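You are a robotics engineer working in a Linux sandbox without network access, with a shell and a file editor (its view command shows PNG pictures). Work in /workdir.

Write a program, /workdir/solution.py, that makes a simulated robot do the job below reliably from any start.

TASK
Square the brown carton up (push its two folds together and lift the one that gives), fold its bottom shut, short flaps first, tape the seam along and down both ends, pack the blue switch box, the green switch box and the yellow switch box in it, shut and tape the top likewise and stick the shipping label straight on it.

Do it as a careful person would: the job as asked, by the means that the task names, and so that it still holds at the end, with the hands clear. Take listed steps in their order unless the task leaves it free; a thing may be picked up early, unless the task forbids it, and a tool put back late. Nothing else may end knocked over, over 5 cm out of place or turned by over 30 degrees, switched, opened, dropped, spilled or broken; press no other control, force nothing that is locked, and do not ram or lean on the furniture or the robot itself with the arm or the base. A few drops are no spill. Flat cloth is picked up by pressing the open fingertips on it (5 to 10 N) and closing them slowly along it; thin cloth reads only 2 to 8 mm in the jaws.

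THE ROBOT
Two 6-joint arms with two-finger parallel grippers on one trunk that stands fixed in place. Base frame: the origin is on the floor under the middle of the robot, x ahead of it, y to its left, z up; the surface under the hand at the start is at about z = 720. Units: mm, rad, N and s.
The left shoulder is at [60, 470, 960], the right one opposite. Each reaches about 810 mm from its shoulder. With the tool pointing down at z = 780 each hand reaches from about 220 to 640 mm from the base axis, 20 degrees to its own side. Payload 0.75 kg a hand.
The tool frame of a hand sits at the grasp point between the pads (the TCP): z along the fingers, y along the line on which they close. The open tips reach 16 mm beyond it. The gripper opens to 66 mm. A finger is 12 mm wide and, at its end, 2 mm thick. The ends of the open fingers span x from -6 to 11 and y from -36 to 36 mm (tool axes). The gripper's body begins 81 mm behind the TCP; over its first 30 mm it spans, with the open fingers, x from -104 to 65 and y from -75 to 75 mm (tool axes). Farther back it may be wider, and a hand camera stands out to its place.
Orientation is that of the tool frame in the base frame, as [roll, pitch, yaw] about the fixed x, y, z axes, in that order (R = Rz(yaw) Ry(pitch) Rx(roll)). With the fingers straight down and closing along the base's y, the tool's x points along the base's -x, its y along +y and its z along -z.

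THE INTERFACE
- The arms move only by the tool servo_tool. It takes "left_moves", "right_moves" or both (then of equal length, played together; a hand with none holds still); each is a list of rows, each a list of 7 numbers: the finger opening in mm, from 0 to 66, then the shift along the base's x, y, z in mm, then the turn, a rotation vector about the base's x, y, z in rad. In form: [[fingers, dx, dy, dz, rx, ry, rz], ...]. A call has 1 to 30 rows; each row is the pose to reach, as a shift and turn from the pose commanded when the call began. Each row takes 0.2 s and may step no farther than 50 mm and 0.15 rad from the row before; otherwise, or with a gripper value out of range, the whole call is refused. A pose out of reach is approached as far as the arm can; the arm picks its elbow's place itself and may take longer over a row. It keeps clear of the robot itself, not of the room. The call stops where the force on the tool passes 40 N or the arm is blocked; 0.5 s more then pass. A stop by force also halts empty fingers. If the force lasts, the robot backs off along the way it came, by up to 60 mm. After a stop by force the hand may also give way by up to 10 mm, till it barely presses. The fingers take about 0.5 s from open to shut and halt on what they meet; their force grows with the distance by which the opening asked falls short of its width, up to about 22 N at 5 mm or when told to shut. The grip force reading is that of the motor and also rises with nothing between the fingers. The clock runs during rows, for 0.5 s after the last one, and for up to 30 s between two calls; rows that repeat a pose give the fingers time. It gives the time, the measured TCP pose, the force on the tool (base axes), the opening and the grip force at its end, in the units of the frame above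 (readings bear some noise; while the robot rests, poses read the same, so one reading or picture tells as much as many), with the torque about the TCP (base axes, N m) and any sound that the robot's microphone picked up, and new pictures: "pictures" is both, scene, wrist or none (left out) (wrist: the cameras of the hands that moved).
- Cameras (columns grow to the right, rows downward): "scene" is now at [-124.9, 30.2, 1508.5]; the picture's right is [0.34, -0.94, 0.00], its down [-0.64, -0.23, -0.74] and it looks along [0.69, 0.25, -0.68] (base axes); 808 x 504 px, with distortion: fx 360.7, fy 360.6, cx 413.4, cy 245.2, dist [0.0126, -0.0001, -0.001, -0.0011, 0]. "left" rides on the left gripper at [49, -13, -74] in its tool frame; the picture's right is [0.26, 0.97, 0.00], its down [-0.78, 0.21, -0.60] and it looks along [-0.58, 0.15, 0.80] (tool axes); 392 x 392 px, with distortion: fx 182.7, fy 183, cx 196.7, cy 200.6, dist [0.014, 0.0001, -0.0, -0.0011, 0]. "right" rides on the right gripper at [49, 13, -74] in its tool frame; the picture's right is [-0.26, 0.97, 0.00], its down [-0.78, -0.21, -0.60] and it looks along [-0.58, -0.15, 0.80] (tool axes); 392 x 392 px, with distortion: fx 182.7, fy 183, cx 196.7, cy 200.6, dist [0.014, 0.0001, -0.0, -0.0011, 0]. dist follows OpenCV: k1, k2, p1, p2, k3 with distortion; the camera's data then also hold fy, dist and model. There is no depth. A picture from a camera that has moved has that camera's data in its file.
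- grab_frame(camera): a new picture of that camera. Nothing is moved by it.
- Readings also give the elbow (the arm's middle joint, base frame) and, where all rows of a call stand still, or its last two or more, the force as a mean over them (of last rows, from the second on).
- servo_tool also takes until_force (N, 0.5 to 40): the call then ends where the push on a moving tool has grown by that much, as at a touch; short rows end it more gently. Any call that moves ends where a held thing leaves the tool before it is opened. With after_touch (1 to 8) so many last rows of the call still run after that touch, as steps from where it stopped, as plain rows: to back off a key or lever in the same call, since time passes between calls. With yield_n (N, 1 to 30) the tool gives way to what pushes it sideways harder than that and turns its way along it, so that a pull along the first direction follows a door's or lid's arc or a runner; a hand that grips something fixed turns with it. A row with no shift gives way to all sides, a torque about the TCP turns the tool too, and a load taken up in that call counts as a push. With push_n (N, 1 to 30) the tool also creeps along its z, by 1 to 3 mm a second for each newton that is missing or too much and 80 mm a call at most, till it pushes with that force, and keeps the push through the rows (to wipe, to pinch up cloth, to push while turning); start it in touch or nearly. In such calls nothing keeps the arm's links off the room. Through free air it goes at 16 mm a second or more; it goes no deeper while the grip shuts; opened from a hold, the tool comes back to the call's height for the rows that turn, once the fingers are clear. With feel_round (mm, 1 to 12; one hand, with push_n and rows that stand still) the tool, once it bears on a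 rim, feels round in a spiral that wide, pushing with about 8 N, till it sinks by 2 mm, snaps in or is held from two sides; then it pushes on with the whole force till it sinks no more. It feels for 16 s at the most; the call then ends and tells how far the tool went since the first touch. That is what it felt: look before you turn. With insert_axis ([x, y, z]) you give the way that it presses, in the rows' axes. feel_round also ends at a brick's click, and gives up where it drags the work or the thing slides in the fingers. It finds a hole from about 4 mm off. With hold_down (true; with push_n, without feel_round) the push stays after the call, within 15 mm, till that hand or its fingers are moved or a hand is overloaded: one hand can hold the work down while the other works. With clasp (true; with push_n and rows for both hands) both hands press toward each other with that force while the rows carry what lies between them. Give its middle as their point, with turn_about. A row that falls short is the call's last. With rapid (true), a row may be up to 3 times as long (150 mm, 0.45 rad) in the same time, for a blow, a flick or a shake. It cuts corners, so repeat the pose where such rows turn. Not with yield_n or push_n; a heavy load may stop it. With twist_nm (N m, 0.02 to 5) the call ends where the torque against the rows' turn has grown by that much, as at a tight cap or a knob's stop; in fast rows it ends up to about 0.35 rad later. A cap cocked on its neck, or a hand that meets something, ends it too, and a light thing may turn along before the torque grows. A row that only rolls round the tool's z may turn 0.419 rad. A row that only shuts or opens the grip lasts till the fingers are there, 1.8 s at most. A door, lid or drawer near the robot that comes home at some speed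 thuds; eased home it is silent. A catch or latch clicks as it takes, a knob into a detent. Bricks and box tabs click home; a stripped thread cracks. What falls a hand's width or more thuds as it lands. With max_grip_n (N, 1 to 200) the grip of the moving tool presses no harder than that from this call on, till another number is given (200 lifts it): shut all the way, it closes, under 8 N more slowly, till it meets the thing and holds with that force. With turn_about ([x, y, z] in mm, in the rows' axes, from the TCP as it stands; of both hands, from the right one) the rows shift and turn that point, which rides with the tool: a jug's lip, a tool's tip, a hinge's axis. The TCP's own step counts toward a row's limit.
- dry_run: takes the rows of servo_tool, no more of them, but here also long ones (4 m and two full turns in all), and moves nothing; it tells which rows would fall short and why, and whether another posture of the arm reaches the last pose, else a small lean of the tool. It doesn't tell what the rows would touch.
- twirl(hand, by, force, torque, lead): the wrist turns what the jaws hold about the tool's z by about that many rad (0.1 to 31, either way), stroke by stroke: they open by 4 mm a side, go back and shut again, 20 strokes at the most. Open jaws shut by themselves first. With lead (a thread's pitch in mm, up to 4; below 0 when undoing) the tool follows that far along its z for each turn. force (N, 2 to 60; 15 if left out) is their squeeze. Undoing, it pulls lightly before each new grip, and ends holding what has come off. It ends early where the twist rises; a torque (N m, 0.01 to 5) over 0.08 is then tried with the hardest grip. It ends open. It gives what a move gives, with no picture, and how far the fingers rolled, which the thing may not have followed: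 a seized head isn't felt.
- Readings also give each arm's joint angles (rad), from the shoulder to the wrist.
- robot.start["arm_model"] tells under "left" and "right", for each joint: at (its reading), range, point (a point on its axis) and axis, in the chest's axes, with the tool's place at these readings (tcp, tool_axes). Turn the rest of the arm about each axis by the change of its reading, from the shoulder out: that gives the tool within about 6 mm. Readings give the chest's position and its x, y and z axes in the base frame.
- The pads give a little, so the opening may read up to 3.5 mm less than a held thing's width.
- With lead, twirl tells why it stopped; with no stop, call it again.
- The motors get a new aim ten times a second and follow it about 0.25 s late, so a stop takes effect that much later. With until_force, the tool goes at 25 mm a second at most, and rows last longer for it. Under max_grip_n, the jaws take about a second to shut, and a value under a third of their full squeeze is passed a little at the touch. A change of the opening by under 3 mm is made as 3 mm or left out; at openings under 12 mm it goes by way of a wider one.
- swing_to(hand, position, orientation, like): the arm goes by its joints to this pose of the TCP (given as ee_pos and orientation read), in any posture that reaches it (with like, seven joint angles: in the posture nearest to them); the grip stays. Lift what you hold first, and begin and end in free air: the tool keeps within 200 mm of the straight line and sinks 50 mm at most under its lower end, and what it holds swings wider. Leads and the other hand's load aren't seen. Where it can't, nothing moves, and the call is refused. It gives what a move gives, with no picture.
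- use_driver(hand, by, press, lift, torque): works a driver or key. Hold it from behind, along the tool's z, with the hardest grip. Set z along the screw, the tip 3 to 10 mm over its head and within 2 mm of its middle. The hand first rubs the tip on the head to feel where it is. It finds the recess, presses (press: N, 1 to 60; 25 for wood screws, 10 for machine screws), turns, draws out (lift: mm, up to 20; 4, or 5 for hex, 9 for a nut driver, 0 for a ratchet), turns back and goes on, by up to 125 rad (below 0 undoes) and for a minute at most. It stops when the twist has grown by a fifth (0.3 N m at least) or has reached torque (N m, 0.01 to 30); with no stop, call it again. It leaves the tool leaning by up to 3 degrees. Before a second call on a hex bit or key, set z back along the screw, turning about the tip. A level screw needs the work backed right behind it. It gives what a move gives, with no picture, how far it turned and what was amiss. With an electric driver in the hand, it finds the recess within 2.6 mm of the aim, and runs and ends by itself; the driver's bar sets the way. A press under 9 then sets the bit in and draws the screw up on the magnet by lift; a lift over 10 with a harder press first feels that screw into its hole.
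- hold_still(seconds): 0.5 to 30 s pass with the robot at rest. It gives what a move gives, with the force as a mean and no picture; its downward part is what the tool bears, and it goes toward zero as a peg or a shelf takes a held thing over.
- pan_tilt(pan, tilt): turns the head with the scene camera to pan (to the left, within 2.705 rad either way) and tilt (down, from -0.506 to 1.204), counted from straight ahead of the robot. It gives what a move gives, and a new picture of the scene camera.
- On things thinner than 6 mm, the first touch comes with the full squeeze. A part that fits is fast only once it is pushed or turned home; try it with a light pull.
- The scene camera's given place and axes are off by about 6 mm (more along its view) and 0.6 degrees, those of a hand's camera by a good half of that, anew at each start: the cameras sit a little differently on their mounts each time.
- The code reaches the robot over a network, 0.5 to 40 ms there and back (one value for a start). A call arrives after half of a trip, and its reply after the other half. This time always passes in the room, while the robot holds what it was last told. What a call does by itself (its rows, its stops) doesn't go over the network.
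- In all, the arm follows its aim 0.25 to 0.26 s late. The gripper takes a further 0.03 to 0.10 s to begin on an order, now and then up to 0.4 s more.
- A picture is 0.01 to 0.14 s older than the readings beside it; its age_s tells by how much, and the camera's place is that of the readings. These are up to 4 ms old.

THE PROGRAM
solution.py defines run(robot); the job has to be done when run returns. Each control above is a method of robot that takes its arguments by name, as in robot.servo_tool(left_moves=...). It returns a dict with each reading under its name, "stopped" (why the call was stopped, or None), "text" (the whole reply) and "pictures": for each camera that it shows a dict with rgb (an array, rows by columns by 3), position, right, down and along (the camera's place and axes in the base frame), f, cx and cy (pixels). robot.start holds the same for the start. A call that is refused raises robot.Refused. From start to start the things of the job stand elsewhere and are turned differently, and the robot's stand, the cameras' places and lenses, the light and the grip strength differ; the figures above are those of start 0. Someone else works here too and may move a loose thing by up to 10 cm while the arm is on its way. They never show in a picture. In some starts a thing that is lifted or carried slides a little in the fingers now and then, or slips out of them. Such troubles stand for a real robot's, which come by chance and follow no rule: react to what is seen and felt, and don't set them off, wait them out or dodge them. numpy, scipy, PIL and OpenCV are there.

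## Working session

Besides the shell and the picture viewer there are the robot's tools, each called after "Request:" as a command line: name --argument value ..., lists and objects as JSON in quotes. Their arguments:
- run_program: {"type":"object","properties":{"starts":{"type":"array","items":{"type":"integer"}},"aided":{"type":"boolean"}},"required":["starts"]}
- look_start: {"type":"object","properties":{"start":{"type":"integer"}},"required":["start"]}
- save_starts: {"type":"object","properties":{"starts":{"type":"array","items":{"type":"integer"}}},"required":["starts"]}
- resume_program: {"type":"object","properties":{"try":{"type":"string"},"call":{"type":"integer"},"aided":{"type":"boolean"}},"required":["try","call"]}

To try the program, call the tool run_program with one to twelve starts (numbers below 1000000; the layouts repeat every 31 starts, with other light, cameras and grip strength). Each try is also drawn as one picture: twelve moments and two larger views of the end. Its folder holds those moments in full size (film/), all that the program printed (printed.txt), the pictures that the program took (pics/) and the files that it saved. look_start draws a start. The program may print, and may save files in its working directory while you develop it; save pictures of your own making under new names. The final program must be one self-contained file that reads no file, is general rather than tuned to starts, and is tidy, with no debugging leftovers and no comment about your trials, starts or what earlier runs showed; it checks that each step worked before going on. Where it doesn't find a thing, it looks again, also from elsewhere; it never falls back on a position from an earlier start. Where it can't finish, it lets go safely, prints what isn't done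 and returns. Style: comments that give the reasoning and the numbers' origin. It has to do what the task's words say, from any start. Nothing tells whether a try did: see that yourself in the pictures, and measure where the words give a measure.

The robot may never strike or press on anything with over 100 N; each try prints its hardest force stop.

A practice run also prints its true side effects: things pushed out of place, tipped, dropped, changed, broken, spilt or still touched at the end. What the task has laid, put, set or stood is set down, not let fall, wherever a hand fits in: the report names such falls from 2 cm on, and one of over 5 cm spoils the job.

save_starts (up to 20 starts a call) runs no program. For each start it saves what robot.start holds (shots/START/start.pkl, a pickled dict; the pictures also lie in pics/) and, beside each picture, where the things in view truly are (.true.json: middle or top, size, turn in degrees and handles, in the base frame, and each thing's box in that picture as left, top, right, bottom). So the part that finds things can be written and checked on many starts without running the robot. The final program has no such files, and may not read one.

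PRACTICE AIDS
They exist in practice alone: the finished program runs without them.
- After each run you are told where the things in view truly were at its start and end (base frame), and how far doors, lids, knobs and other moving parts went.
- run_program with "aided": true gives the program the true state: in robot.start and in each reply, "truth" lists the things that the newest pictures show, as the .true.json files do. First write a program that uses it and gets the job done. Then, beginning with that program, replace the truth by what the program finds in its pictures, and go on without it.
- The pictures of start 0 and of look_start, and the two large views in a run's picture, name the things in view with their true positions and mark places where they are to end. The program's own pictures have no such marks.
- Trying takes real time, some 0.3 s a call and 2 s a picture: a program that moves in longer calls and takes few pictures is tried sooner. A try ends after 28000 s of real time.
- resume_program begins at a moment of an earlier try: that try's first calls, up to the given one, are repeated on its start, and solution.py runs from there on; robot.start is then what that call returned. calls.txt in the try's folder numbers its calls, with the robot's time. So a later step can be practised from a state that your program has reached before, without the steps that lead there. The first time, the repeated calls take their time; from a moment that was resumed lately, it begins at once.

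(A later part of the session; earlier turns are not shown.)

```bash
cd /workdir && cat src/j_shut.py src/k_tape.py src/l_turn.py
```

```text
# ----------------------------------------------------------------------------------------------
# Shutting the four upper flaps.  They spring back, and a long one jams on a short one that is not
# within 4 degrees of shut, so one hand always holds what is shut while the other folds on.
# ----------------------------------------------------------------------------------------------
SKEW = 18      # degrees off the carton's length for the left hand, whose wrist would else be straight
HOLD = 13.0    # N with which it holds the flaps down: they spring with about 8, and one fingertip would sink in at 14


def hook(carton, wall, angle, radius, along, off=0.0):
    """The right hand, upright and open astride a flap, whose outer finger draws that flap in."""
    point = carton.on_flap(wall, max(angle, 0), radius, along, off)[0]
    if angle < 0:                          # a flap that leans out meets the pad with its edge
        edge, face = carton.on_flap(wall, angle, FLAP, along)
        point = edge + off * level(heading(face)) - (FLAP - radius) * Z
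    outer = -1 if wall == RIGHT else 1     # so turned, the hand's bulky back is away from the other hand
    return hand_at(point, aim(carton.place[2] / DEG + 90 * (wall == RIGHT), 90), OPEN, vec(3, outer * OPEN / 2, 16))


def poke(carton, angle, off=0.0):
    """The left hand, shut, with its tip on the left flap."""
    R = aim(carton.place[2] / DEG + SKEW, np.interp(angle, (0, 90), (3, 33)))
    return hand_at(carton.on_flap(LEFT, angle, 52, 0, off)[0], R, 0.0, TIP_LOWEST)


def nip(carton, angle, opening, depth=36.0):
    """The left hand astride the front flap's left edge, turned with that flap."""
    point = carton.on_flap(FRONT, angle, 46 + 0.18 * (36 - depth), depth + 3 - LENGTH / 2, -CARD / 2)[0]
    return hand_at(point, carton.pose[1] @ rot_x(-angle * DEG) @ aim(0, 10), opening)


def holding(carton, x, y, height=0.0):
    """The left hand, open, with its tips on the shut flaps; it comes from the back, out of the tape's way."""
    return hand_at(carton.at(x, y, CARD / 2 + height), aim(carton.place[2] / DEG - 28, 29), OPEN, TIP_LOWEST)


def fold_short_flaps(job):
    carton, left, right = job.carton, job.left, job.right
    start = {wall: carton.flaps[wall] / DEG for wall in (LEFT, RIGHT)}
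    approach = [{left: poke(carton, start[LEFT], 40), right: raised(hook(carton, RIGHT, start[RIGHT], 68, 28, 14), 60)},
                {left: poke(carton, start[LEFT], 12), right: hook(carton, RIGHT, start[RIGHT], 68, 28, 14)},
                {left: poke(carton, start[LEFT]), right: hook(carton, RIGHT, start[RIGHT], 68, 28)}]
    # The two pushes cancel, so the light carton stays put.  The left flap leads at the end, to
    # come under the right hand's idle finger; the open fingers just span the gap between the flaps.
    angles = [(a, a, 68) for a in range(int(max(start.values())) + 14, 40, 14)] + [(50, 45, 68), (70, 60, 69), (86, 75, 70), (92, 90, 72)]
    stages = [{left: poke(carton, a), right: hook(carton, RIGHT, b, radius, 28)} for a, b, radius in angles]
    paths = together(*approach, *stages)
    job.begin({left: paths[left] + [nip(carton, a, 0) for a in (0, 60)] + [holding(carton, -68, 0)], right: paths[right]})
    if not job.carton_stayed():
        return False
    job.move(together(*approach[1:]), 60)
    for stage, (a, b, radius) in zip(stages, angles):
        job.move(together(stage), 50, push={left: -4.3 * carton.on_flap(LEFT, a, 0)[1], right: -4.3 * carton.on_flap(RIGHT, b, 0)[1]})
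    job.move({right: [hook(carton, RIGHT, 90, 78.7, 28), raised(hook(carton, RIGHT, 90, 78.7, 28), -11)]}, 25, push={right: -5 * Z}, rest=1)
    job.carton = carton.changed(corner=SQUARE, flaps=carton.flaps * (1, 0, 1, 0, 1, 1, 1, 1) + SQUARE * vec(0, 1, 0, 1, 0, 0, 0, 0))
    return True


def fold_long_flaps(job):
    left, right = job.left, job.right
    carton, fit = refit([job.rig.look()], job.carton)
    along, inward = carton.pose[1].T[:2]
    start = carton.flaps[FRONT] / DEG
    job.move({left: [raised(left.target, 15 * Z - 20 * along), raised(poke(carton, 90), 45 * Z - 80 * along),
                     nip(carton, start, 36, -25), nip(carton, start, 36)]}, 120)
    job.rig.grip(left, 0, rest=2)
    for a, newtons in ((20, 3), (40, 5), (60, 8)):
        job.move({left: [nip(carton, a, 0)]}, 60, push={left: -newtons * Z})

    start = carton.flaps[BACK] / DEG
    beside = hook(carton, BACK, start, 70, -10, 14)
    job.move({right: [raised(right.target, 40), raised(right.target, 125), raised(beside, 45), beside, hook(carton, BACK, start, 70, -10)]}, 150)
    for a in np.linspace(start, 46, 4)[1:]:
        push = -6.5 * carton.on_flap(BACK, a, 0)[1]
        job.move({right: [hook(carton, BACK, a, 70, -10)], left: [left.target]}, 50,
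                 push={right: push, left: -0.7 * (push @ inward) * inward - 8 * Z})
    astride = hook(carton, BACK, 90, 48.7, -10)
    job.move({right: [raised(astride, 28)], left: [left.target]}, 50, push={right: -9 * Z, left: -4 * Z})
    job.move({left: [nip(carton, 60, 14)]}, rest=1)
    job.move({left: [nip(carton, 60, 14, -25)]}, 80)
    job.move({right: [astride]}, 30, push={right: -11 * Z}, rest=1)
    job.move({left: [holding(carton, -95, 0, 25), holding(carton, -68, 0, 6)]}, 120)
    job.move({left: [holding(carton, -68, 0)]}, 30, push={left: -HOLD * Z}, rest=1)
    job.carton = carton.changed(flaps=np.r_[[SQUARE] * 4, carton.flaps[4:]])
    job.back_off(right, 70)
# ----------------------------------------------------------------------------------------------
# Taping.  The tape sticks where the roller presses on the seam, and parts when the gun is drawn off.
# ----------------------------------------------------------------------------------------------
# The hand in the gun's frame: the pads flat on the handle, near the roll so that the weight twists least.
GUN_GRIP = (vec(-79, -26.3, 32), aim(0, 90, 180))
GUN_MASS, GUN_CENTRE = 0.42, vec(-31, -17, 28)     # from the motors' torques with the gun in hand
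GUN_BALLS = np.array([(-168, -27, 27, 24), (-125, -27, 27, 24), (0, 0, 28, 60), (68, -45, 28, 40), (100, -55, 28, 33)], float)
HANDLE_END = block("red", (20, 19, 26), (-177, -26.3, 30))     # the rest of it is mirrored in the fingers
# The roller's way: place along the carton, height over the creases, the gun's lean, and newtons
# toward the left and downward: 7 or 8 to press, and 1.5 against the roller's drag.  The lean
# follows the pressing, so that little twist comes on the grip, as far as it can without the roll
# touching the bench or the carton.  The soft arm would hang on a corner, so the roller goes
# right past each one before it presses the next face.
END, TOP, TAIL = LENGTH / 2 + CARD + ROLLER_RADIUS, CARD / 2 + ROLLER_RADIUS, 40.0
COMING = ((END + 45, -10, 54), (END + 40, -TAIL, 54), (END + 8, -TAIL, 54))
UP_THE_END = ((END, -TAIL, 54, 3, 0), (END, -TAIL, 54, 8, 0), (END, -TAIL + 8, 54, 8, -1.5), (END, -2, 54, 8, -1.5),
              (END, TOP + 2, 42, 2, 0), (END - 22, TOP + 3, 8, 0, 0), (END - 32, TOP, -5, 1.5, 7), (0, TOP, -9, 1.5, 7))
DOWN_THE_END = ((-70, TOP, -12, 1.5, 7), (18 - END, TOP, -22, 1.5, 6), (-END - 4, 9, -50, 0, 0), (-END - 4, -5, -74, 0, 0),
                (-END, -7, -74, -8, 0), (-END, -22, -76, -8, 1.5), (-END, -TAIL - 8, -76, -8, 1.5))
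LEAVING = ((-END - 25, -TAIL, -76), (-END - 50, 80, -50))
LOWEST_GRIP = 900.0                # the hand hangs 60 mm below this, over the robot's own table


def hold_gun(arm, held):
    p, R = held
    arm.point, arm.load = p + R @ ROLLER, (GUN_MASS, p + R @ GUN_CENTRE)
    arm.held = np.column_stack([p + GUN_BALLS[:, :3] @ R.T, GUN_BALLS[:, 3]])
    return held


def gun_in_hand(job):
    """The gun's pose in the right tool's frame, as that hand's camera sees it."""
    arm, camera = job.right, job.rig.look("right")

    def pose(x):                           # it can slide and turn between the pads, and the fingers give
        return compose((vec(x[0], 0, x[1]), rot_y(x[2]) @ rot_z(x[3])), invert(GUN_GRIP))

    def scene(x):
        return [(camera, part.posed(compose(arm.pose, pose(x)))) for part in (GUN[1], HANDLE_END)]

    fit = Fit(scene, (0, 0, -4 * DEG, 0), (8, 4, 0.15, 0.05), (40, 28, 20, 15, 15), spacing=3)
    say('      gun',fit.x/(1,1,DEG,DEG),round(fit.share,2),len(fit.misses)/fit.expected,np.median(np.abs(fit.misses)))
    return hold_gun(arm, pose(fit.x))


def gun_grasp(arm, place, grip):
    """The hand's pose on a gun that lies there, turned a little if the wrist would be at its end."""
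    grasp = compose(on_bench(place), grip)
    for turn in (0, 3, -3, 6, -6, 9, -9):
        pose = (grasp[0], rot_z(turn * DEG) @ grasp[1])
        if arm.plan([raised(pose, 120), pose])[1] > 0.03:
            return pose
    raise Failed("the tape gun's place is out of reach")


def take_gun(job):
    """Lift the tape gun; False if it has gone."""
    arm, place = job.right, job.places["gun"]
    grasp = gun_grasp(arm, place, GUN_GRIP)
    job.begin({arm: [(*raised(grasp, 120), 50.0), grasp]})
    for height, speed, doubt in ((50, 150, 6), (0, 60, 2)):
        cameras = [job.rig.look(name) for name in ("right", "scene")[:1 + bool(height)]]
        place = Fit(lambda x: [(camera, part.posed(on_bench(x))) for camera in cameras for part in GUN],
                    place, (doubt, doubt, doubt / 80), (16, 10, 6, 4, 3), spacing=5).x
        say('   gun place',place/(1,1,DEG),[round(filled(cameras[0], part.posed(on_bench(place))),2) for part in GUN[:2]])
        if min(filled(cameras[0], part.posed(on_bench(place))) for part in GUN[:2]) < 0.6:
            return False
        grasp = gun_grasp(arm, place, GUN_GRIP)
        job.move({arm: [raised(grasp, height)]}, speed)
    if arm.pose[0][2] < arm.target[0][2] + 7:          # else a finger stands on something
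        job.rig.grip(arm, 0, rest=2)
    if not 15 < arm.width < 27:
        job.let_go(arm, 50.0)
        return False
    if job.gun_home is None:
        job.gun_home = place
    del job.places["gun"]
    hold_gun(arm, invert(GUN_GRIP))
    job.back_off(arm, 100, 80)
    return True


def put_gun_back(job):
    arm = job.right
    down = gun_grasp(arm, job.gun_home, invert(gun_in_hand(job)))
    job.begin({arm: [raised(down, 120), down]})
    job.move({arm: [raised(down, 15)]})
    job.move({arm: [raised(down, 1)]}, 30, rest=1)
    job.let_go(arm, 50.0)
    job.places["gun"], job.gun_home = job.gun_home, None
    job.back_off(arm, -100 * arm.target[1][:, 2])


def rolling(carton, held, x, height, lean, *_):
    """The hand whose gun has its roller there."""
    reach = (ROLLER - GUN_GRIP[0])[:2]
    rise = np.clip((LOWEST_GRIP - carton.at(x, 0, height)[2]) / norm(reach), -1, 1)
    lean = max(lean * DEG, heading(reach) - np.arccos(rise))
    front = -Z * np.cos(lean) - X * np.sin(lean)
    R = np.column_stack([front, np.cross(-Y, front), -Y])
    return compose(compose(carton.pose, (vec(x, 0, LONG_CREASE + height) - R @ ROLLER, R)), invert(held))


def steadying(carton, height=0.0):
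    """The left hand, shut, on the back flap beside the tape's way."""
    return hand_at(carton.at(-78, 58, CARD / 2 + height), aim(carton.place[2] / DEG - 36, 22), 0.0, TIP_LOWEST)


def hold_down(job):
    """Press the left hand on flaps that the tape keeps shut."""
    path = [holding(job.carton, -95, 0, 50), holding(job.carton, -68, 0, 6), holding(job.carton, -68, 0)]
    job.begin({job.left: path})
    job.move({job.left: path[1:2]}, 120)
    job.move({job.left: path[2:]}, 30, push={job.left: -HOLD * Z}, rest=1)


def run_tape(job, harder):
    """One pass of the gun, with the left hand holding the flaps before and after.  The tape is
    heard to rip off its roll every 40 mm and to snap where the roller loses the carton, so this
    tells whether it went on in one piece."""
    left, right, sounds = job.left, job.right, job.rig.sounds
    job.begin({right: [rolling(job.carton, invert(GUN_GRIP), *stage) for stage in COMING + UP_THE_END + DOWN_THE_END + LEAVING]})
    held = gun_in_hand(job)
    carton, fit = refit([job.rig.look()], job.carton)
    say('   refit',carton.place/(1,1,DEG),fit.share)
    job.carton = carton = carton if fit.share > 0.3 else job.carton
    job.move({right: [rolling(carton, held, *stage) for stage in COMING]}, 80)

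    def roll(stages):
        heard = len(sounds)
        for stage in stages:           # the left hand pushes back, or the light carton would slide or tip
            push = carton.pose[1] @ vec(-stage[3], 0, -stage[4]) * harder
            job.move({right: [rolling(carton, held, *stage)], left: [left.target]}, 50,
                     push={right: push, left: -0.6 * push * (1, 1, 0) - HOLD * Z})
            p,R=right.pose; say('      ',stage[:3],(p+R@right.point-carton.at(0,0,0))@carton.pose[1],right.force@carton.pose[1],(left.pose[0]-left.target[0])@carton.pose[1],sounds[heard:])
        return sounds[heard:].count("rip") >= 4 and "snap" not in sounds[heard:]

    if not roll(UP_THE_END):
        job.move({right: [raised(right.target, 110)], left: [left.target]}, 100, push={left: -HOLD * Z})
        return False
    job.move({left: [holding(carton, -68, 0, 15), steadying(carton, 25), steadying(carton, 6)]}, 100)
    job.move({left: [steadying(carton)]}, 30, push={left: -HOLD * Z}, rest=1)
    whole = roll(DOWN_THE_END)
    job.move({right: [rolling(carton, held, *stage) for stage in LEAVING], left: [left.target] * 2}, 100, push={left: -HOLD * Z})
    job.back_off(left, 40)
    return whole


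def tape_contrast(camera, carton, line):
    """By how much, at the least, the seam's line is more orange than the card beside it at these
    places and heights.  Tape makes that 0.25 or more, bare card under 0.05."""
    points = np.array([[carton.at(x, y, height) for y in (-10, 0, 10, -50, -42, 42, 50)] for x, height in line])
    hue = camera.at("hue", points).sum(-1)
    say('   tape',camera.name,np.round(100*(np.median(hue[:, :3], 1) - np.median(hue[:, 3:], 1))))
    return (np.median(hue[:, :3], 1) - np.median(hue[:, 3:], 1)).min()


def taped(job):
    """Does the head see tape all along the seam, and each hand down its end of the carton?"""
    job.park()
    carton = job.find_carton(within=40.0, turn=8)
    contrasts = [tape_contrast(job.rig.look(), carton, [(x, CARD / 2) for x in range(-100, 101, 20)])]
    for arm in job.rig.arms:
        s = -SIDE[arm.side]
        job.begin({arm: job.best(arm, [
            [hand_at(carton.at(s * (LENGTH / 2 + out), -4 * s * skew, 130), aim(carton.place[2] / DEG + 90 + 90 * s - skew, dip), OPEN, CAMERA_AT)]
            for out, dip in ((160, 60), (120, 70)) for skew in (0, 12, -12, 25, -25)])})
        contrasts.append(tape_contrast(job.rig.look(arm.side), carton, [(s * (LENGTH / 2 + CARD), -down) for down in (8, 16, 24, 32)]))
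        job.park(arm)
    return min(contrasts) > 0.12
# ----------------------------------------------------------------------------------------------
# Turning the carton over.  It is clasped by its end walls and laid on its back, then stood up again.
# ----------------------------------------------------------------------------------------------
LYING = vec(430, -200, -90 * DEG)          # turned from WORK, so that the right wrist bends less
CLASP = 7.0        # N: the carton weighs 1 N, and a fingertip sinks into its card from about 10 N


def clasping(arm, frame, roll, dip, gap=0.0):
    """A shut hand on its end wall, nearly square to it, since only the fingers' very ends have
    friction.  The spot is one from which the carton would hang back down, so it ends on its back
    whether it turns with the fingertips or swings between them."""
    s = SIDE[arm.side]
    return (*compose(frame, hand_at(vec(-s * (LENGTH / 2 + CARD + gap), -56, -12), rot_x(roll * DEG) @ aim(90 - 90 * s, dip))), 0.0)


def lay_down(job):
    carton = job.carton
    goal = Carton("lying", LYING).changed(flaps=Carton("upright", WORK).flaps)
    start, frames = carton.pose, []
    for k in np.linspace(0, 1, 7):         # the back flap's edge, its lowest, stays 18 mm over the bench
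        place = carton.place + k * (LYING - carton.place)
        height = 18 + (LONG_CREASE + FLAP) * np.cos(k * SQUARE) + (WIDTH / 2 + CARD) * np.sin(k * SQUARE)
        frames.append(compose(on_bench(place, height), (np.zeros(3), rot_x(-k * SQUARE))))
    down = raised(frames[-1], -18)
    paths = {arm: job.best(arm, [
        [raised(clasping(arm, start, roll, dip, 40), 30), clasping(arm, start, roll, dip, 14),
         *(clasping(arm, frame, roll, dip) for frame in (start, *frames, down)),
         clasping(arm, down, roll, dip, 14), raised(clasping(arm, down, roll, dip, 45), 40)]
        for dip in dips for roll in (45, 30, 60, 15, 75)], "carton") for arm, dips in ((job.left, (8, 0, 15)), (job.right, (15, 8, 20)))}
    job.begin(paths)
    if not job.carton_stayed():
        return False

    def go(first, last, newtons, speed, **options):
        job.move({arm: path[first:last] for arm, path in paths.items()}, speed, **options,
                 push={arm: SIDE[arm.side] * newtons * start[1][:, 0] for arm in paths})

    go(1, 2, 0, 100)
    for newtons in (2, CLASP):
        go(2, 3, newtons, 30, rest=1)
    go(3, 6, CLASP, 70)
    go(6, -3, CLASP, 70)
    go(-3, -2, CLASP, 30, rest=1)
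    go(-3, -2, 2, 30)
    go(-2, None, 0, 80)
    job.carton = goal
    job.park()
    job.find_carton(within=60.0, turn=16)
    return True
```

```bash
cd /workdir && cat src/m_pack.py src/n_label.py
```

```text
# ----------------------------------------------------------------------------------------------
# The switch boxes.  A box's frame lies under its middle, x along it; a grip is the hand in that frame.
# ----------------------------------------------------------------------------------------------
BOX_MASS = 0.2
FLOOR = 2 * CARD + 0.5             # of the carton, over the bench


def box_grip(dip, ahead=0.0):
    return hand_at(vec(ahead, 0, BOX[2] - 19), aim(0, dip))


# Only at this slant does the hand fit between the long flaps: its camera then ends 110 mm before
# the fingertips and its mount 35 mm beyond them, so the box is held that far beyond its middle.
PACKING_GRIP = box_grip(60, 30)
PLAIN_GRIPS = [box_grip(dip) for dip in (80, 65, 50)]
OFF_MIDDLE = 27.0                  # the gripper, 154 mm wide, gets no nearer to an end of the carton
SLOT = 76.0                        # the room that a box needs with the fingers beside it


def reaching(place, grip, opening=OPEN):
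    """The hand's way down onto a box at this place."""
    grasp = compose(on_bench(place), grip)
    return [(*raised(grasp, height), opening) for height in (110, 35, 0)]


def way_to_box(job, arm, colour, place, grips):
    """The best way down to a box that stands there: its merit, the grip, and the place end for end as it suits."""
    obstacles = job.things(colour)
    options = [(min(job.merit(arm, reaching(spot, grip), obstacles), AMPLE), grip, spot)
               for grip in grips for spot in (place, place + np.pi * Z)]
    return max(options, key=lambda option: option[0])


def take_box(job, arm, colour, grips):
    """Lift the box.  Its place and the grip that it is held by, or None if it has gone."""
    _, grip, place = way_to_box(job, arm, colour, job.places[colour], grips)
    job.begin({arm: reaching(place, grip)})
    for stage, speed in ((1, 150), (2, 50)):
        camera = job.rig.look(arm.side)
        place = Fit(lambda x: [(camera, box_shape(colour, x))], place, (5, 5, 0.06), (14, 9, 6, 4), spacing=4).x
        say('   box',colour,place/(1,1,DEG),round(filled(camera, box_shape(colour, place)),2))
        if filled(camera, box_shape(colour, place)) < 0.8:
            job.move({arm: reaching(place, grip)[:1]})
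            return None
        job.move({arm: [reaching(place, grip)[stage]]}, speed)
    if arm.pose[0][2] < arm.target[0][2] + 7:          # else a finger stands on something
        job.rig.grip(arm, 0, rest=2)
    if not BOX[2] - 6 < arm.width < BOX[1] + 5:
        job.let_go(arm)
        job.back_off(arm, 100)
        return None
    del job.places[colour]
    p, R = invert(grip)
    arm.load = (BOX_MASS, p + R @ (BOX[2] / 2 * Z))
    arm.held = [(*(p + R @ vec(x, 0, BOX[2] / 2)), 38) for x in (-38, 0, 38)]
    job.back_off(arm, 100, 100)
    return place, grip


def set_box_down(job, arm, colour, place, grip):
    path = reaching(place, grip, 0.0)
    job.begin({arm: path})
    job.move({arm: [raised(path[2], 15)]})
    job.move({arm: path[2:]}, 30, push={arm: -1 * Z}, rest=1)
    job.let_go(arm)
    job.places[colour] = place
    job.back_off(arm, 90)


def relay(job, colour):
    """The left hand puts the box where the right one can take it."""
    _, grip, _ = way_to_box(job, job.left, colour, job.places[colour], PLAIN_GRIPS)
    others, best = joined(*job.shapes(colour)), (-np.inf, None)
    spots = [vec(x, y, angle * DEG) for x in range(290, 480, 30) for y in range(-40, 140, 30) for angle in (15, 40, -10, 65)]
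    for spot in sorted(spots, key=lambda s: norm((s - (340, 30, 0.4)) * (1, 1, 60))):
        room = clearance(np.array([(*on_bench(spot, 23)[0] + x * level(spot[2]), 38) for x in (-38, 0, 38)]), others)
        if room > max(best[0], 0):
            merit, _, place = way_to_box(job, job.left, colour, spot, [grip])
            best = max(best, (min(room, merit, way_to_box(job, job.right, colour, spot, [PACKING_GRIP])[0]), place), key=lambda b: b[0])
        if best[0] >= AMPLE:
            break
    if take_box(job, job.left, colour, [grip]):
        set_box_down(job, job.left, colour, best[1], grip)


def in_carton(carton, x, y):
    """The place of a box that lies across the carton."""
    return vec(*carton.at(x, y, 0)[:2], carton.place[2] + SQUARE)


def look_inside(job):
    """For each box in the carton, from where to where it reaches along the carton."""
    arm, carton = job.right, job.carton
    R = aim(carton.place[2] / DEG + 90, 98)
    job.begin({arm: [(*hand_at(carton.at(0, -35, 205), R, local=CAMERA_AT), OPEN)]})
    camera, (p, R), inside = job.rig.look("right"), carton.pose, {}
    for colour in BOXES:
        place = find_box(camera, colour, FLOOR)
        if place is not None:
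            x, y, _ = (on_bench(place)[0] - p) @ R
            half = np.abs(level(place[2] - carton.place[2])) @ BOX / 2
            if abs(x) < LENGTH / 2 and abs(y) < WIDTH / 2:
                inside[colour] = (x - half, x + half)
            say('   inside',colour,np.round((x,y,half)))
    return inside


def free_span(inside):
    """The stretch of the carton's floor without a box on it that the hand can best get at."""
    ends = [-LENGTH / 2, *np.ravel(sorted(inside.values())), LENGTH / 2]
    return max(zip(ends[::2], ends[1::2]), key=lambda span: np.ptp(np.clip(span, -65, 65)))


def make_room(job, low, high):
    """Push the boxes to the carton's ends with the backs of the fingers."""
    arm, carton = job.right, job.carton

    def pushing(x, height, opening):
        return (*compose(on_bench(in_carton(carton, x, 12), FLOOR + height + 7), box_grip(68, 17)), opening)

    start = np.clip((low + high) / 2, -24, 24)
    job.begin({arm: [pushing(start, 170, 0.0), pushing(start, 0, 0.0)]})
    if not job.carton_stayed():
        return
    job.move({arm: [pushing(start, 130, 0.0), pushing(start, 32, 0.0)]}, 120)
    job.move({arm: [pushing(start, 0, 0.0)]}, 60)
    for edge, x in ((low, -18), (high, 18)):
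        if abs(edge) < 50:
            # Opened at a stroke, the fingers would knock the box over.
            job.move({arm: [pushing(start + k * (x - start), 0, arm.opening + k * (OPEN - arm.opening))
                            for k in np.linspace(0.2, 1, 5)]}, 40, rest=1)
            start = x
    job.move({arm: [pushing(start / 2, 30, OPEN), pushing(start / 2, 170, OPEN)]}, 120)


def put_in(job, x):
    arm, carton = job.right, job.carton

    def carrying(y, height, opening=0.0):
        return (*compose(on_bench(in_carton(carton, x, y), FLOOR + height), PACKING_GRIP), opening)

    job.begin({arm: [carrying(2, 225), carrying(12, 0)]})
    job.rig.look("right")
    if not job.carton_stayed():
        raise Jammed("the carton has been moved")
    job.move({arm: [carrying(2, 160), carrying(12, 110), carrying(12, 12)]}, 100)
    job.move({arm: [carrying(12, 0)]}, 30, push={arm: -1 * Z}, rest=1)
    job.let_go(arm, 62.0)
    job.move({arm: [carrying(12, 38, 62.0), carrying(12, 170, 62.0), carrying(12, 200, 62.0)]}, 120)


def pack_next(job):
    """One step toward a packed carton; True once all the boxes are seen to lie in it."""
    job.look_round()
    job.find_carton(flaps=UPPER_FLAPS, within=40.0, turn=8)
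    inside = look_inside(job) if set(BOXES) - set(job.places) else {}
    waiting = [colour for colour in BOXES if colour not in inside]
    if not waiting:
        return True
    colour, (low, high) = waiting[0], free_span(inside)
    # The first box goes toward the left end, the second toward the right, the last between them.
    x = np.clip((-OFF_MIDDLE, OFF_MIDDLE, (low + high) / 2)[len(inside)], -OFF_MIDDLE, OFF_MIDDLE)
    if min(x - low, high - x) < SLOT / 2:
        make_room(job, low, high)
    elif colour not in job.places:
        job.places[colour] = job.search(colour)
    elif way_to_box(job, job.right, colour, job.places[colour], [PACKING_GRIP])[0] < 3:
        relay(job, colour)
    else:
        taken = take_box(job, job.right, colour, [PACKING_GRIP])
        try:
            if taken:
                put_in(job, x)
        except Jammed:
            job.withdraw()
            if job.right.load:
                set_box_down(job, job.right, colour, *taken)
    return False
# ----------------------------------------------------------------------------------------------
# The label.  Its near end sticks out of the feeder by 20 mm, where the left hand pinches it.
# ----------------------------------------------------------------------------------------------
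BITE = 11.0
LABEL_OFF_SEAM = 35.0              # it then lies on one flap, along the seam, 10 mm from the edge


def on_label(place, height, skew, roll, opening, back=0.0):
    """The left hand at the near end of a label.  It dips by the slant of its fingers' backs."""
    point = vec(*place[:2], height) + (BITE - LABEL[0] / 2) * level(place[2]) - back * level(place[2] + skew * DEG)
    return hand_at(point, aim(place[2] / DEG + skew, 26, roll), opening)


def peeling(place, *grip):
    return [on_label(place, FEEDER_TOP + height, *grip, opening, back) for height, opening, back in
            ((80, 24, 45), (3, 24, 35), (0, 24, 0), (15, 0, 0), (40, 0, 10), (150, 0, 35))]


def laying(place, top, *grip):
    """The label droops, so its far end touches first, and sticks; the hand then sinks round that end."""
    return [on_label(place, top + height, *grip, opening, back) for height, opening, back in
            ((120, 0, -4), (75, 0, -4), (48, 0, -4), (10, 0, 3), (12, 14, 3), (13, 14, 40), (70, 14, 80))]


def pressing(place, top, x, height=0.0):
    """The right hand's fingertips across the label."""
    return hand_at(vec(*place[:2], top + height) + x * level(place[2]), aim(place[2] / DEG, 90), 50.0)


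def label_place(carton, side):
    return vec(*carton.at(0, side * LABEL_OFF_SEAM, 0)[:2], carton.place[2])


def label_seen(job, place, height, skew=0.0, droop=0.0):
    """The place of the label as the right hand's camera sees it from above, or None.  Its near end is
    so high, and it droops along the fingers; what counts is its far edge, which sticks first."""
    spot = vec(*place[:2], height + 175) + 25 * level(place[2])
    job.begin({job.right: [hand_at(spot, aim(place[2] / DEG, 103), OPEN, CAMERA_AT)]})
    camera, hinge = job.rig.look("right"), vec(BITE - LABEL[0] / 2, 0, 0)

    def shape(x):
        return block("white", LABEL, -hinge).posed(
            compose(on_bench(x, height - BENCH), (hinge, from_rotvec(x[3] * level(skew * DEG + SQUARE)))))

    fit = Fit(lambda x: [(camera, shape(x))], (*place, droop), (8, 8, 0.15, 0.01 + droop / 5), (30, 20, 12, 8, 5), spacing=4)
    label = shape(fit.x)
    angle = heading(label.axes[0][:, 1]) - SQUARE
    seen = vec(*(label.centres[0] + label.axes[0][:, 0] - (LABEL[0] / 2 - 20 * droop) * level(angle))[:2], place[2] + wrap(angle - place[2]))
    say('   label',place/(1,1,DEG),fit.x/(1,1,DEG,DEG),seen/(1,1,DEG),round(fit.share,2),round(filled(camera,label),2))
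    return seen if fit.share > 0.4 and filled(camera, label) > 0.8 else None


def stick_label(job):
    left, right, carton = job.left, job.right, job.carton
    source, top = job.places["label"], carton.at(0, 0, CARD / 2)[2]
    options = []
    for skew in (0, 15, -15, 30, -30):
        for roll in (90, -90):
            peel = job.merit(left, peeling(source, skew, roll), job.things("label"))
            for side in (1, -1):
                lay = job.merit(left, laying(label_place(carton, side), top, skew, roll), job.things("carton"))
                options.append((min(peel, lay, AMPLE) - 0.01 * abs(skew), side, (skew, roll)))
    _, side, grip = max(options, key=lambda option: option[0])
    say('   plan',_,side,grip)
    job.begin({left: peeling(source, *grip)})
    camera = job.rig.look("left")
    source = Fit(lambda x: [(camera, LABEL_SHAPE.posed(on_bench(x)))], source, (4, 4, 0.04), (12, 8, 5, 3), spacing=4).x
    say('   source',job.places['label']/(1,1,DEG),source/(1,1,DEG),filled(camera, LABEL_SHAPE.posed(on_bench(source))))
    path = peeling(source, *grip)
    job.move({left: path[1:2]}, 100)
    job.move({left: path[2:3]}, 40)
    job.rig.grip(left, 0, rest=2)
    job.move({left: path[3:5]}, 30)
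    job.move({left: path[5:]}, 80)
    p, R = compose(invert(path[2][:2]), on_bench(source, FEEDER_TOP - BENCH - 15))
    left.held = [(*(p + R @ vec(x, 0, 0)), 40) for x in (-10, 30)]

    goal = label_place(carton, side)
    job.begin({left: laying(goal, top, *grip)})
    job.move({left: laying(goal, top, *grip)[1:2]}, 80)
    left.held = ()
    seen = label_seen(job, goal, top + 75, grip[0], 0.55)
    aimed = 2 * goal - seen
    path = laying(aimed, top, *grip)
    job.move({left: path[1:2]}, 40)
    job.move({left: path[2:4]}, 25)
    job.move({right: [pressing(goal, top, 25, 70), pressing(goal, top, 25, 8)]}, 100)
    job.move({right: [pressing(goal, top, 25)]}, 30, push={right: -10 * Z}, rest=1)
    job.move({left: path[4:5]}, 30, rest=1)
    job.move({left: path[5:6]}, 30)
    job.move({left: path[6:]}, 100)
    for x in (48, 0, -25, -48):
        job.move({right: [raised(right.target, 10), pressing(goal, top, x, 10)]}, 80)
        job.move({right: [pressing(goal, top, x)]}, 30, push={right: -10 * Z}, rest=1)
    job.back_off(right, 70)
    label_seen(job, goal, top)
    job.park()
```

```bash
cd /workdir && ls dev && cat build.py go.sh show.sh dev/harness.py dev/lay.py dev/t1.py dev/t12.py dev/drypatch.py 2>&1 | head -330
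```

```text
__pycache__
a.py
bot.py
cam.py
dry.py
drypatch.py
fit.py
gun.py
harness.py
kin.py
lay.py
lib.py
load.py
off.py
plot.py
s1.py
s10.py
s11.py
s12.py
s13.py
s14.py
s15.py
s16.py
s17.py
s18.py
s19.py
s2.py
s20.py
s21.py
s22.py
s3.py
s4.py
s5.py
s6.py
s7.py
s8.py
s9.py
study.pkl
study.py
study2.py
study3.py
study4.py
study5.py
t1.py
t10.py
t11.py
t12.py
t2.py
t3.py
t4.py
t5.py
t6.py
t7.py
t8.py
t9.py
t_cal.py
t_cal2.py
t_find.py
t_give.py
t_give2.py
t_views.py
truth0.py
#!/usr/bin/env python3
"""build.py [script.py [resume_try call]] : library + dev harness + script -> solution.py ; 'final' -> library only"""
import sys,glob
lib='\n\n'.join(open(f).read().rstrip('\n')+'\n' for f in sorted(glob.glob('/workdir/src/*.py')))
open('/workdir/dev/lib.py','w').write(lib)
if len(sys.argv)>1:
    if sys.argv[1]=='final': out=lib
    else:
        res=repr((sys.argv[2],int(sys.argv[3]))) if len(sys.argv)>3 else 'None'
        out=lib+'\n\nRESUME='+res+'\n'+open('/workdir/dev/harness.py').read()+'\n\n'+open(sys.argv[1]).read().replace('#GUN',open('/workdir/dev/gun.py').read())
    compile(out,'solution.py','exec'); open('/workdir/solution.py','w').write(out)
#!/bin/bash
# builds, dry-runs; on an exception in the dry run solution.py is made unrunnable so that a batched resume costs little
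cd /workdir; rm -f v/a.png; python3 build.py "$@" && python3 dev/dry.py > /tmp/dry.out 2>&1; tail -${T:-6} /tmp/dry.out
if grep -qE 'Failed|Error|Jammed|Refused' /tmp/dry.out; then echo DRY FAILED; cp solution.py /tmp/bad.py; echo 'raise SystemExit' > solution.py; fi
#!/bin/bash
# show.sh RUN [cols scale crop] : log + montage of scene pictures
d=$(ls -d /workdir/runs/$1* | head -1); cut -c1-${W:-175} $d/log.txt | tail -${N:-60}
python3 /workdir/mont.py /workdir/v/a.png ${2:-4} ${3:-1} $(ls $d/c*_scene.png | tail -${M:-12} | sed "s/\$/:${4:-180,100,620,400}/")
import pickle as _pk, glob as _glob, os as _os, time as _time, traceback as _tb, sys as _sys
np.set_printoptions(suppress=True,precision=1,linewidth=220)
def say(*a):
    with open('log.txt','a') as f: print(*a,file=f)
def _where():
    fs=[f.name for f in _tb.extract_stack()[:-2] if f.filename.endswith('solution.py')]
    fs=[f for f in fs if f not in('play','move','swing','run','main','call','grip','<module>','<lambda>','<listcomp>','<dictcomp>','look')]
    return '.'.join(fs[-2:])
def _plain(o):
    if isinstance(o,Carton): return ('Carton',dict(o.__dict__))
    return o
def _unplain(o):
    if isinstance(o,tuple) and len(o)==2 and isinstance(o[0],str) and o[0]=='Carton':
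        c=Carton('lying',(0,0,0)); c.__dict__.update(o[1]); return c
    return o
class DevRig(Rig):
    def __init__(s,robot):
        super().__init__(robot); s.n=0; s.mem={}; s.truth={}; s.t0=_time.time(); s.job=Job(s); s.last=s.lastw=''
        s.note(robot.start)
        if RESUME:
            f=f'/workdir/runs/{RESUME[0]}/state_{RESUME[1]:03d}.pkl'
            arms,s.head,s.mem=_pk.load(open(f,'rb')); s.n=RESUME[1]
            for a,d in zip(s.arms,arms): a.__dict__.update(d)
            s.job.__dict__.update({k:_unplain(v) for k,v in s.mem.get('job',{}).items()})
    def note(s,r):
        for t in r.get('truth') or []: s.truth[t['name'].replace('brown carton','c').replace(' switch box','')]=dict(t,n=s.n)
    def state(s):
        s.mem['job']={k:_plain(v) for k,v in s.job.__dict__.items() if k not in('rig','left','right')}
        return ([{k:v for k,v in a.__dict__.items() if k!='rig'} for a in s.arms],s.head,s.mem)
    def save(s): _pk.dump(s.state(),open(f'state_{s.n:03d}.pkl','wb'))
    def call(s,name,**kw):
        s.save(); r=super().call(name,**kw); s.n+=1; s.last=r['text'] if name=='servo_tool' else s.last; s.note(r); s.reply=r
        rec={k:v for k,v in r.items() if k not in('pictures',)}; rec.update(n=s.n,what=name,where=_where(),reading={k:v for k,v in s.reading.items() if k not in('pictures','text','truth','arm_model')})
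        rec['cams']={c:{k:v for k,v in p.items() if k!='rgb'} for c,p in (r.get('pictures') or {}).items()}
        for c,p in (r.get('pictures') or {}).items(): cv2.imwrite(f'c{s.n:03d}_{c}.png',p['rgb'][:,:,::-1])
        with open('log.pkl','ab') as f: _pk.dump(rec,f)
        for l in r['text'].split('\n'):
            if 'heard' in l or 'short' in l or 'left the' in l: say(f'   !{s.n}',l[:160])
        if name=='grab_frame' and r.get('truth') and 'survey' not in rec['where'] and 'take_views' not in rec['where']: s.brief(kw['camera'])
        return r
    def brief(s,cam):
        t={k:v for k,v in s.truth.items() if v['n']==s.n}; f=lambda k:('%.0f'%t[k]['now'] if k in t else '?')
        w=[t[k]['now'] if 'back' not in k else 180-t[k]['now'] for k in ('c left wall','c right wall','c back wall') if k in t]
        b=t.get('c'); m=[(vec(*t[a]['centre'])+t[c]['centre'])/2 for a,c in (('c','c back wall'),('c left wall','c right wall')) if a in t and c in t]
        say(f'   T#{s.n}',*['%.0f'%v for v in w[:1]],'b',*[f(f'c {q} bottom flap') for q in('front','left','back','right')],'t',*[f(f'c {q} top flap') for q in('front','left','back','right')],'@',*(['%.0f'%v for v in m[0]] if m else '?'),('y%.0f t%s'%(b['yaw'],b['tilt'])) if b else '',('| label %s y%s t%s'%tuple(t['shipping label'].get(k) for k in('centre','yaw','tilt'))) if 'shipping label' in t and 'label' in s.lastw else '')
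    def play(s,rows,*a,**kw):
        ok=super().play(rows,*a,**kw); w=s.lastw=_where()
        line=f"#{s.n} {w[-14:]} "
        for arm in sorted(rows,key=lambda a:a.side):
            p,R=arm.pose; t,T=arm.target
            f=lambda v:' '.join('%.0f'%x for x in v)
            line+=f"{arm.side[0].upper()} {f(arm.tip)} e {f(p-t)} a{norm(to_rotvec(R@T.T))/DEG:.0f} F {f(arm.force)} w{arm.width:.0f} | "
        for arm,steps in rows.items():
            o=[b for b in s.arms if b is not arm][0]; oth=[bulk_of(k,v) for k,v in s.job.places.items()]
            c=min(clearance(arm_balls(arm,q),FURNITURE) for q,_ in steps); g=min(gap_between(arm_balls(arm,q),arm_balls(o,rows[o][i][0] if o in rows else o.goal)) for i,(q,_) in enumerate(steps))
            t=min(clearance(arm_balls(arm,q),joined(*oth)) for q,_ in steps) if oth and not any(k in w for k in('box','gun','label','let_go')) else 99
            if min(c,g,t)<ROOM: say(f'   tight {s.n} {w[-20:]} {arm.side[0]} furn {c:.0f} arms {g:.0f} things {t:.0f}')
        if not ok or not (w.endswith('travel') or 'take_views' in w or 'survey' in w): say(line,(s.reply['stopped'] or '')[:90])
        s.save()
        if SPY and any(k in w for k in SPY) and not w.endswith('travel') and not w.endswith('begin'): s.look()
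        return ok
    def T(s,*names):
        for k,t in sorted(s.truth.items()):
            if any(n in k for n in names): say('     ',k,t['n'],t.get('centre'),t.get('yaw'),t.get('tilt'))
SPY=(); ROOM=-3
_fc=find_carton
def find_carton(*a,**k):
    f=_fc(*a,**k); say('     found',None if f is None else f'{f.stance} {f.place/(1,1,DEG)} corner {f.corner/DEG:.0f} flaps {np.round(f.flaps[:4]/DEG)} share {f.share:.2f}'); return f
def run(robot):
    rig=DevRig(robot)
    try: main(rig,rig.job)
    except Exception:
        say('\n'.join(l.replace('  File ','').split('solution.py')[-1] for l in _tb.format_exc().split('\n')[3:] if l[:4]!='    '))
    rig.save(); say('calls',rig.n,'sim',round(rig.reading['time_s']),'real',round(_time.time()-rig.t0),'cpu',round(_time.process_time()))
def qs(goals): say('   q',*[f"{a.side[0]}{np.round(inverse(a.side,*g[:2],a.goal),2).tolist() if inverse(a.side,*g[:2],a.goal) is not None else None}" for a,g in goals.items()])
from load import *
from truth0 import start,carton0
GUNS={}
def layout(s):
    st,T=start(s)
    class B: start=st
    rig=Rig(B); job=Job(rig)
    for a in rig.arms: a.goal=PARKED.copy()
    c,a=carton0(T); cam=Camera(st['pictures']['scene'],rig,'scene')
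    job.carton=Carton('lying',vec(c[0],c[1],a),FOLDED)
    W=[T[k]['centre'] for k in ('brown carton left wall','brown carton back wall') if k in T]
    # the lying frame's middle, from the front wall's (the truth's anchor)
    job.carton.place[:2]=c[:2]+level(a)[:2]*WIDTH/2
    for col in BOXES:
        t=T.get(col+' switch box')
        if t: job.places[col]=vec(*t['centre'][:2],t['yaw']*DEG)
    t=T['shipping label']; job.places['label']=vec(*t['centre'][:2],(t['yaw']+90)*DEG)
    g=T.get('red tape gun')
    if g: job.places['gun']=vec(*g['centre'][:2],g['yaw']*DEG)+vec(*(rot_z(g['yaw']*DEG)@vec(42,10,0))[:2],0)
    return job
def draw(job,title,extra=(),sc=0.28):
    im=np.full((int(620*sc)+14,int(1130*sc),3),255,np.uint8)
    f=lambda p:np.int32(np.c_[(400-p[:,1])*sc,(760-p[:,0])*sc+14])
    def sh(shape,col):
        for c,A in zip(shape.centres,shape.axes):
            P=np.array([c+A@(i,j,k) for i in(-1,1) for j in(-1,1) for k in(-1,1)]); cv2.polylines(im,[cv2.convexHull(f(P))],True,col,1)
    cv2.line(im,*f(np.array([[205,400,0],[205,-730,0]])),(0,0,0))
    C={'blue':(255,0,0),'green':(0,160,0),'yellow':(0,200,230),'gun':(0,0,255),'label':(60,60,60)}
    sh(job.carton.shape(),(40,90,140))
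    for k,v in job.places.items(): sh(bulk_of(k,v),C[k])
    for s,col in extra: sh(s,col)
    cv2.putText(im,title,(2,11),0,.38,(0,0,0)); return im
if __name__=='__main__':
    ims=[]
    for s in range(31):
        j=layout(s); ims.append(draw(j,f'{s} {np.round(j.carton.place/(1,1,DEG)).astype(int)}',[(Carton("upright",WORK).shape(),(200,200,200))]))
    sheet(ims,5)
SPY=('stand_up',)
def main(rig,job):
    c=rig.look(); job.carton=Carton('lying',find_flat_carton(c),FOLDED)
    job.places={n:find_thing(c,n) for n in (*BOXES,'gun','label')}; say({k:v/(1,1,DEG) for k,v in job.places.items()},job.carton.place/(1,1,DEG))
    say(square_up(job) and stand_up(job))
SPY=('stick_label',)
def main(rig,job):
    job.park(); say(taped(job)); job.look_round(); stick_label(job); rig.look(); rig.T('label')
class _F: share=0.9; x=None
def refit(cameras,carton,*a,**k): return carton,_F
def gun_in_hand(job): return hold_gun(job.right,invert(GUN_GRIP))
_Fit=Fit
class Fit:
    def __init__(s,scene,start,*a,**k): s.x=np.array(start,float); s.share=.9; s.misses=np.zeros(9); s.expected=9
def look_round(s): s.park()
Job.look_round=look_round
def filled(*a): return 1.0
DRYW=52
_li=look_inside
def look_inside(job):
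    _li(job); n=[c for c in BOXES if c not in job.places]; _li.k=getattr(_li,"k",0)+1
    return {c:(x-26,x+26) for c,x in zip(n,(-80,80,0) if _li.k%2==0 else (-27,27,0))}
```

```bash
cd /workdir && cat dev/load.py dev/dry.py dev/truth0.py && python3 build.py && python3 dev/lay.py && ls shots | wc -l && ls runs | tail -30 | tr '\n' ' '
```

```text
import sys,pickle,glob; sys.path.insert(0,'/workdir/dev')
from lib import *
np.set_printoptions(suppress=True,precision=1,linewidth=200)
_c={}
import os
def rdir(run): return f'/workdir/runs/{run}' if os.path.isdir(f'/workdir/runs/{run}') else sorted(glob.glob(f'/workdir/runs/{run}*'))[0]
def recs(run):
    if run not in _c:
        o={}
        with open(rdir(run)+'/log.pkl','rb') as f:
            while True:
                try: r=pickle.load(f); o[r['n']]=r
                except EOFError: break
        _c[run]=o
    return _c[run]
def rig_at(run,n):
    d=rdir(run); r=recs(run)[n]
    class B: start=r['reading']
    rig=Rig(B); arms,rig.head,rig.mem=pickle.load(open(f'{d}/state_{n:03d}.pkl','rb'))
    for a,s in zip(rig.arms,arms): a.__dict__.update(s)
    rig.truth={t['name'].replace('brown carton','c').replace(' switch box',''):dict(t,n=n) for t in r.get('truth') or []}; rig.n=n
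    return rig
def cam_at(run,n):
    d=rdir(run); r=recs(run)[n]; rig=rig_at(run,n); (c,p),=r['cams'].items()
    cam=Camera(dict(p,rgb=cv2.imread(f'{d}/c{n:03d}_{c}.png')[:,:,::-1].copy()),rig,c); cam.rig=rig; return cam
def ortho(cam,pose,us,vs,h,sc=3,grid=20):
    U,V=np.meshgrid(np.arange(us[0],us[1],1/sc),np.arange(vs[1],vs[0],-1/sc))
    px=cam.project(pose[0]+np.stack([U,V,np.full_like(U,h)],-1)@pose[1].T).astype(np.float32)
    im=cv2.remap(np.ascontiguousarray(cam.rgb[:,:,::-1]),px,None,cv2.INTER_CUBIC)
    if grid:
        for u in range(int(np.ceil(us[0]/grid))*grid,us[1],grid):
            for v in range(int(np.ceil(vs[0]/grid))*grid,vs[1],grid): cv2.drawMarker(im,(int((u-us[0])*sc),int((vs[1]-v)*sc)),(0,255,255) if u==0 or v==0 else (255,255,0),cv2.MARKER_CROSS,5)
    return im
def overlay(camera,shapes,sc=2,im=None,col=(255,0,255)):
    if im is None: im=cv2.resize(np.ascontiguousarray(camera.rgb[:,:,::-1]),None,fx=sc,fy=sc,interpolation=cv2.INTER_CUBIC)
    for sh in shapes:
        for u in sh.outline(camera,3)[2]: cv2.circle(im,tuple(int(v) for v in np.round((u+.5)*sc-.5)),0,col,-1)
    return im
def sheet(ims,cols,name='/workdir/v/b.png'):
    h=max(i.shape[0] for i in ims); w=max(i.shape[1] for i in ims); o=np.zeros((h*-(-len(ims)//cols),w*cols,3),np.uint8)
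    for k,i in enumerate(ims): o[k//cols*h:k//cols*h+i.shape[0],k%cols*w:k%cols*w+i.shape[1]]=i
    cv2.imwrite(name,o)
"""runs solution.py against a stand-in robot that just follows; catches planning errors"""
import sys,os,pickle,glob,shutil,numpy as np,cv2
os.makedirs('/tmp/dry',exist_ok=True); os.chdir('/tmp/dry'); [os.remove(f) for f in glob.glob('*')]
G={'__name__':'sol'}; exec(compile(open('/workdir/solution.py').read(),'solution.py','exec'),G)
def recs(run):
    o=[]
    with open(f'/workdir/runs/{run}/log.pkl','rb') as f:
        while True:
            try: o.append(pickle.load(f))
            except EOFError: return o
run,call=G['RESUME']; rs=[r for r in recs(run) if r['n']<=call]
c0=cv2.imread('/workdir/runs/040_start1/c044_right.png'); r0=recs('040_start1'); pics={'scene':dict(recs('038_start1')[2]['cams']['scene'],rgb=np.zeros((504,808,3),np.uint8))}; pics['left']=pics['right']=dict([r for r in r0 if r['n']==44][0]['cams']['right'],rgb=c0*0); truth=[]
for r in rs:
    for c,p in r['cams'].items(): pics[c]=dict(p,rgb=cv2.imread(f"/workdir/runs/{run}/c{r['n']:03d}_{c}.png")[:,:,::-1])
    if r.get('truth'): truth=r['truth']
class Bot:
    start=dict(rs[-1]['reading'],text='',truth=truth,stopped=None)
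    def __getattr__(s,name):
        def f(**k):
            r=dict(s.start,stopped=None,text='',truth=truth,pictures={})
            if name=='grab_frame': r['pictures']={k['camera']:pics.get(k['camera'],pics.get('scene'))}
            return r
        return f
D=G['DevRig']; old=G['Rig'].play
def play(s,rows,*a,**k):
    ok=old(s,rows,*a,**k); s.reading=dict(s.reading)
    for arm in s.arms: s.reading[arm.side+'_joint angles']=np.insert(arm.goal-arm.offset,2,0).tolist(); s.reading[arm.side+"_grip_width"]=max(arm.opening,G.get("DRYW",0))
    Bot.start=s.reading; return ok
G['Rig'].play=play
G['Job'].carton_stayed=lambda s:True
def fc(s,**k): return s.carton
G['Job'].find_carton=fc
if os.path.exists('/workdir/dev/drypatch.py'): exec(open('/workdir/dev/drypatch.py').read(),G)
G['run'](Bot())
for l in open('log.txt'):
    if l[0]!='#' and 'T#' not in l and l[0]!='(' and l.strip() and 'real time' not in l: print(l.rstrip()[:200])
import json,pickle,numpy as np
def start(s):
    T={}
    for c in ('scene','left','right'):
        for t in json.load(open(f'/workdir/shots/{s}/pics/000_{c}.true.json'))['things']: T[t['name']]=t
    return pickle.load(open(f'/workdir/shots/{s}/start.pkl','rb')),T
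def carton0(T):
    t=T['brown carton inside']; a=np.radians(t['yaw'])
    L=[T[k] for k in ('brown carton left wall','brown carton back wall') if k in T]
    if len(L)==2:
        d=np.array(L[1]['centre'])-L[0]['centre']; a=(a+np.arctan2(d[1],d[0])*2)/3
    c=np.array(t['top'],float)+45*np.array([-np.sin(a),np.cos(a),0]); c[2]=721.75
    return c,a
31
049_start29 049_start30 049_start7 050_start1 051_start1 052_start1 053_start1 054_start1 055_start1 056_start1 057_start1 058_start1 059_start1 060_start1 061_start1 062_start1 063_start1 064_start1 065_start1 066_start1 067_start1 068_start1 069_start1 070_start1 071_start1 072_start1 073_start1 074_start1 075_start1 076_start1 
```

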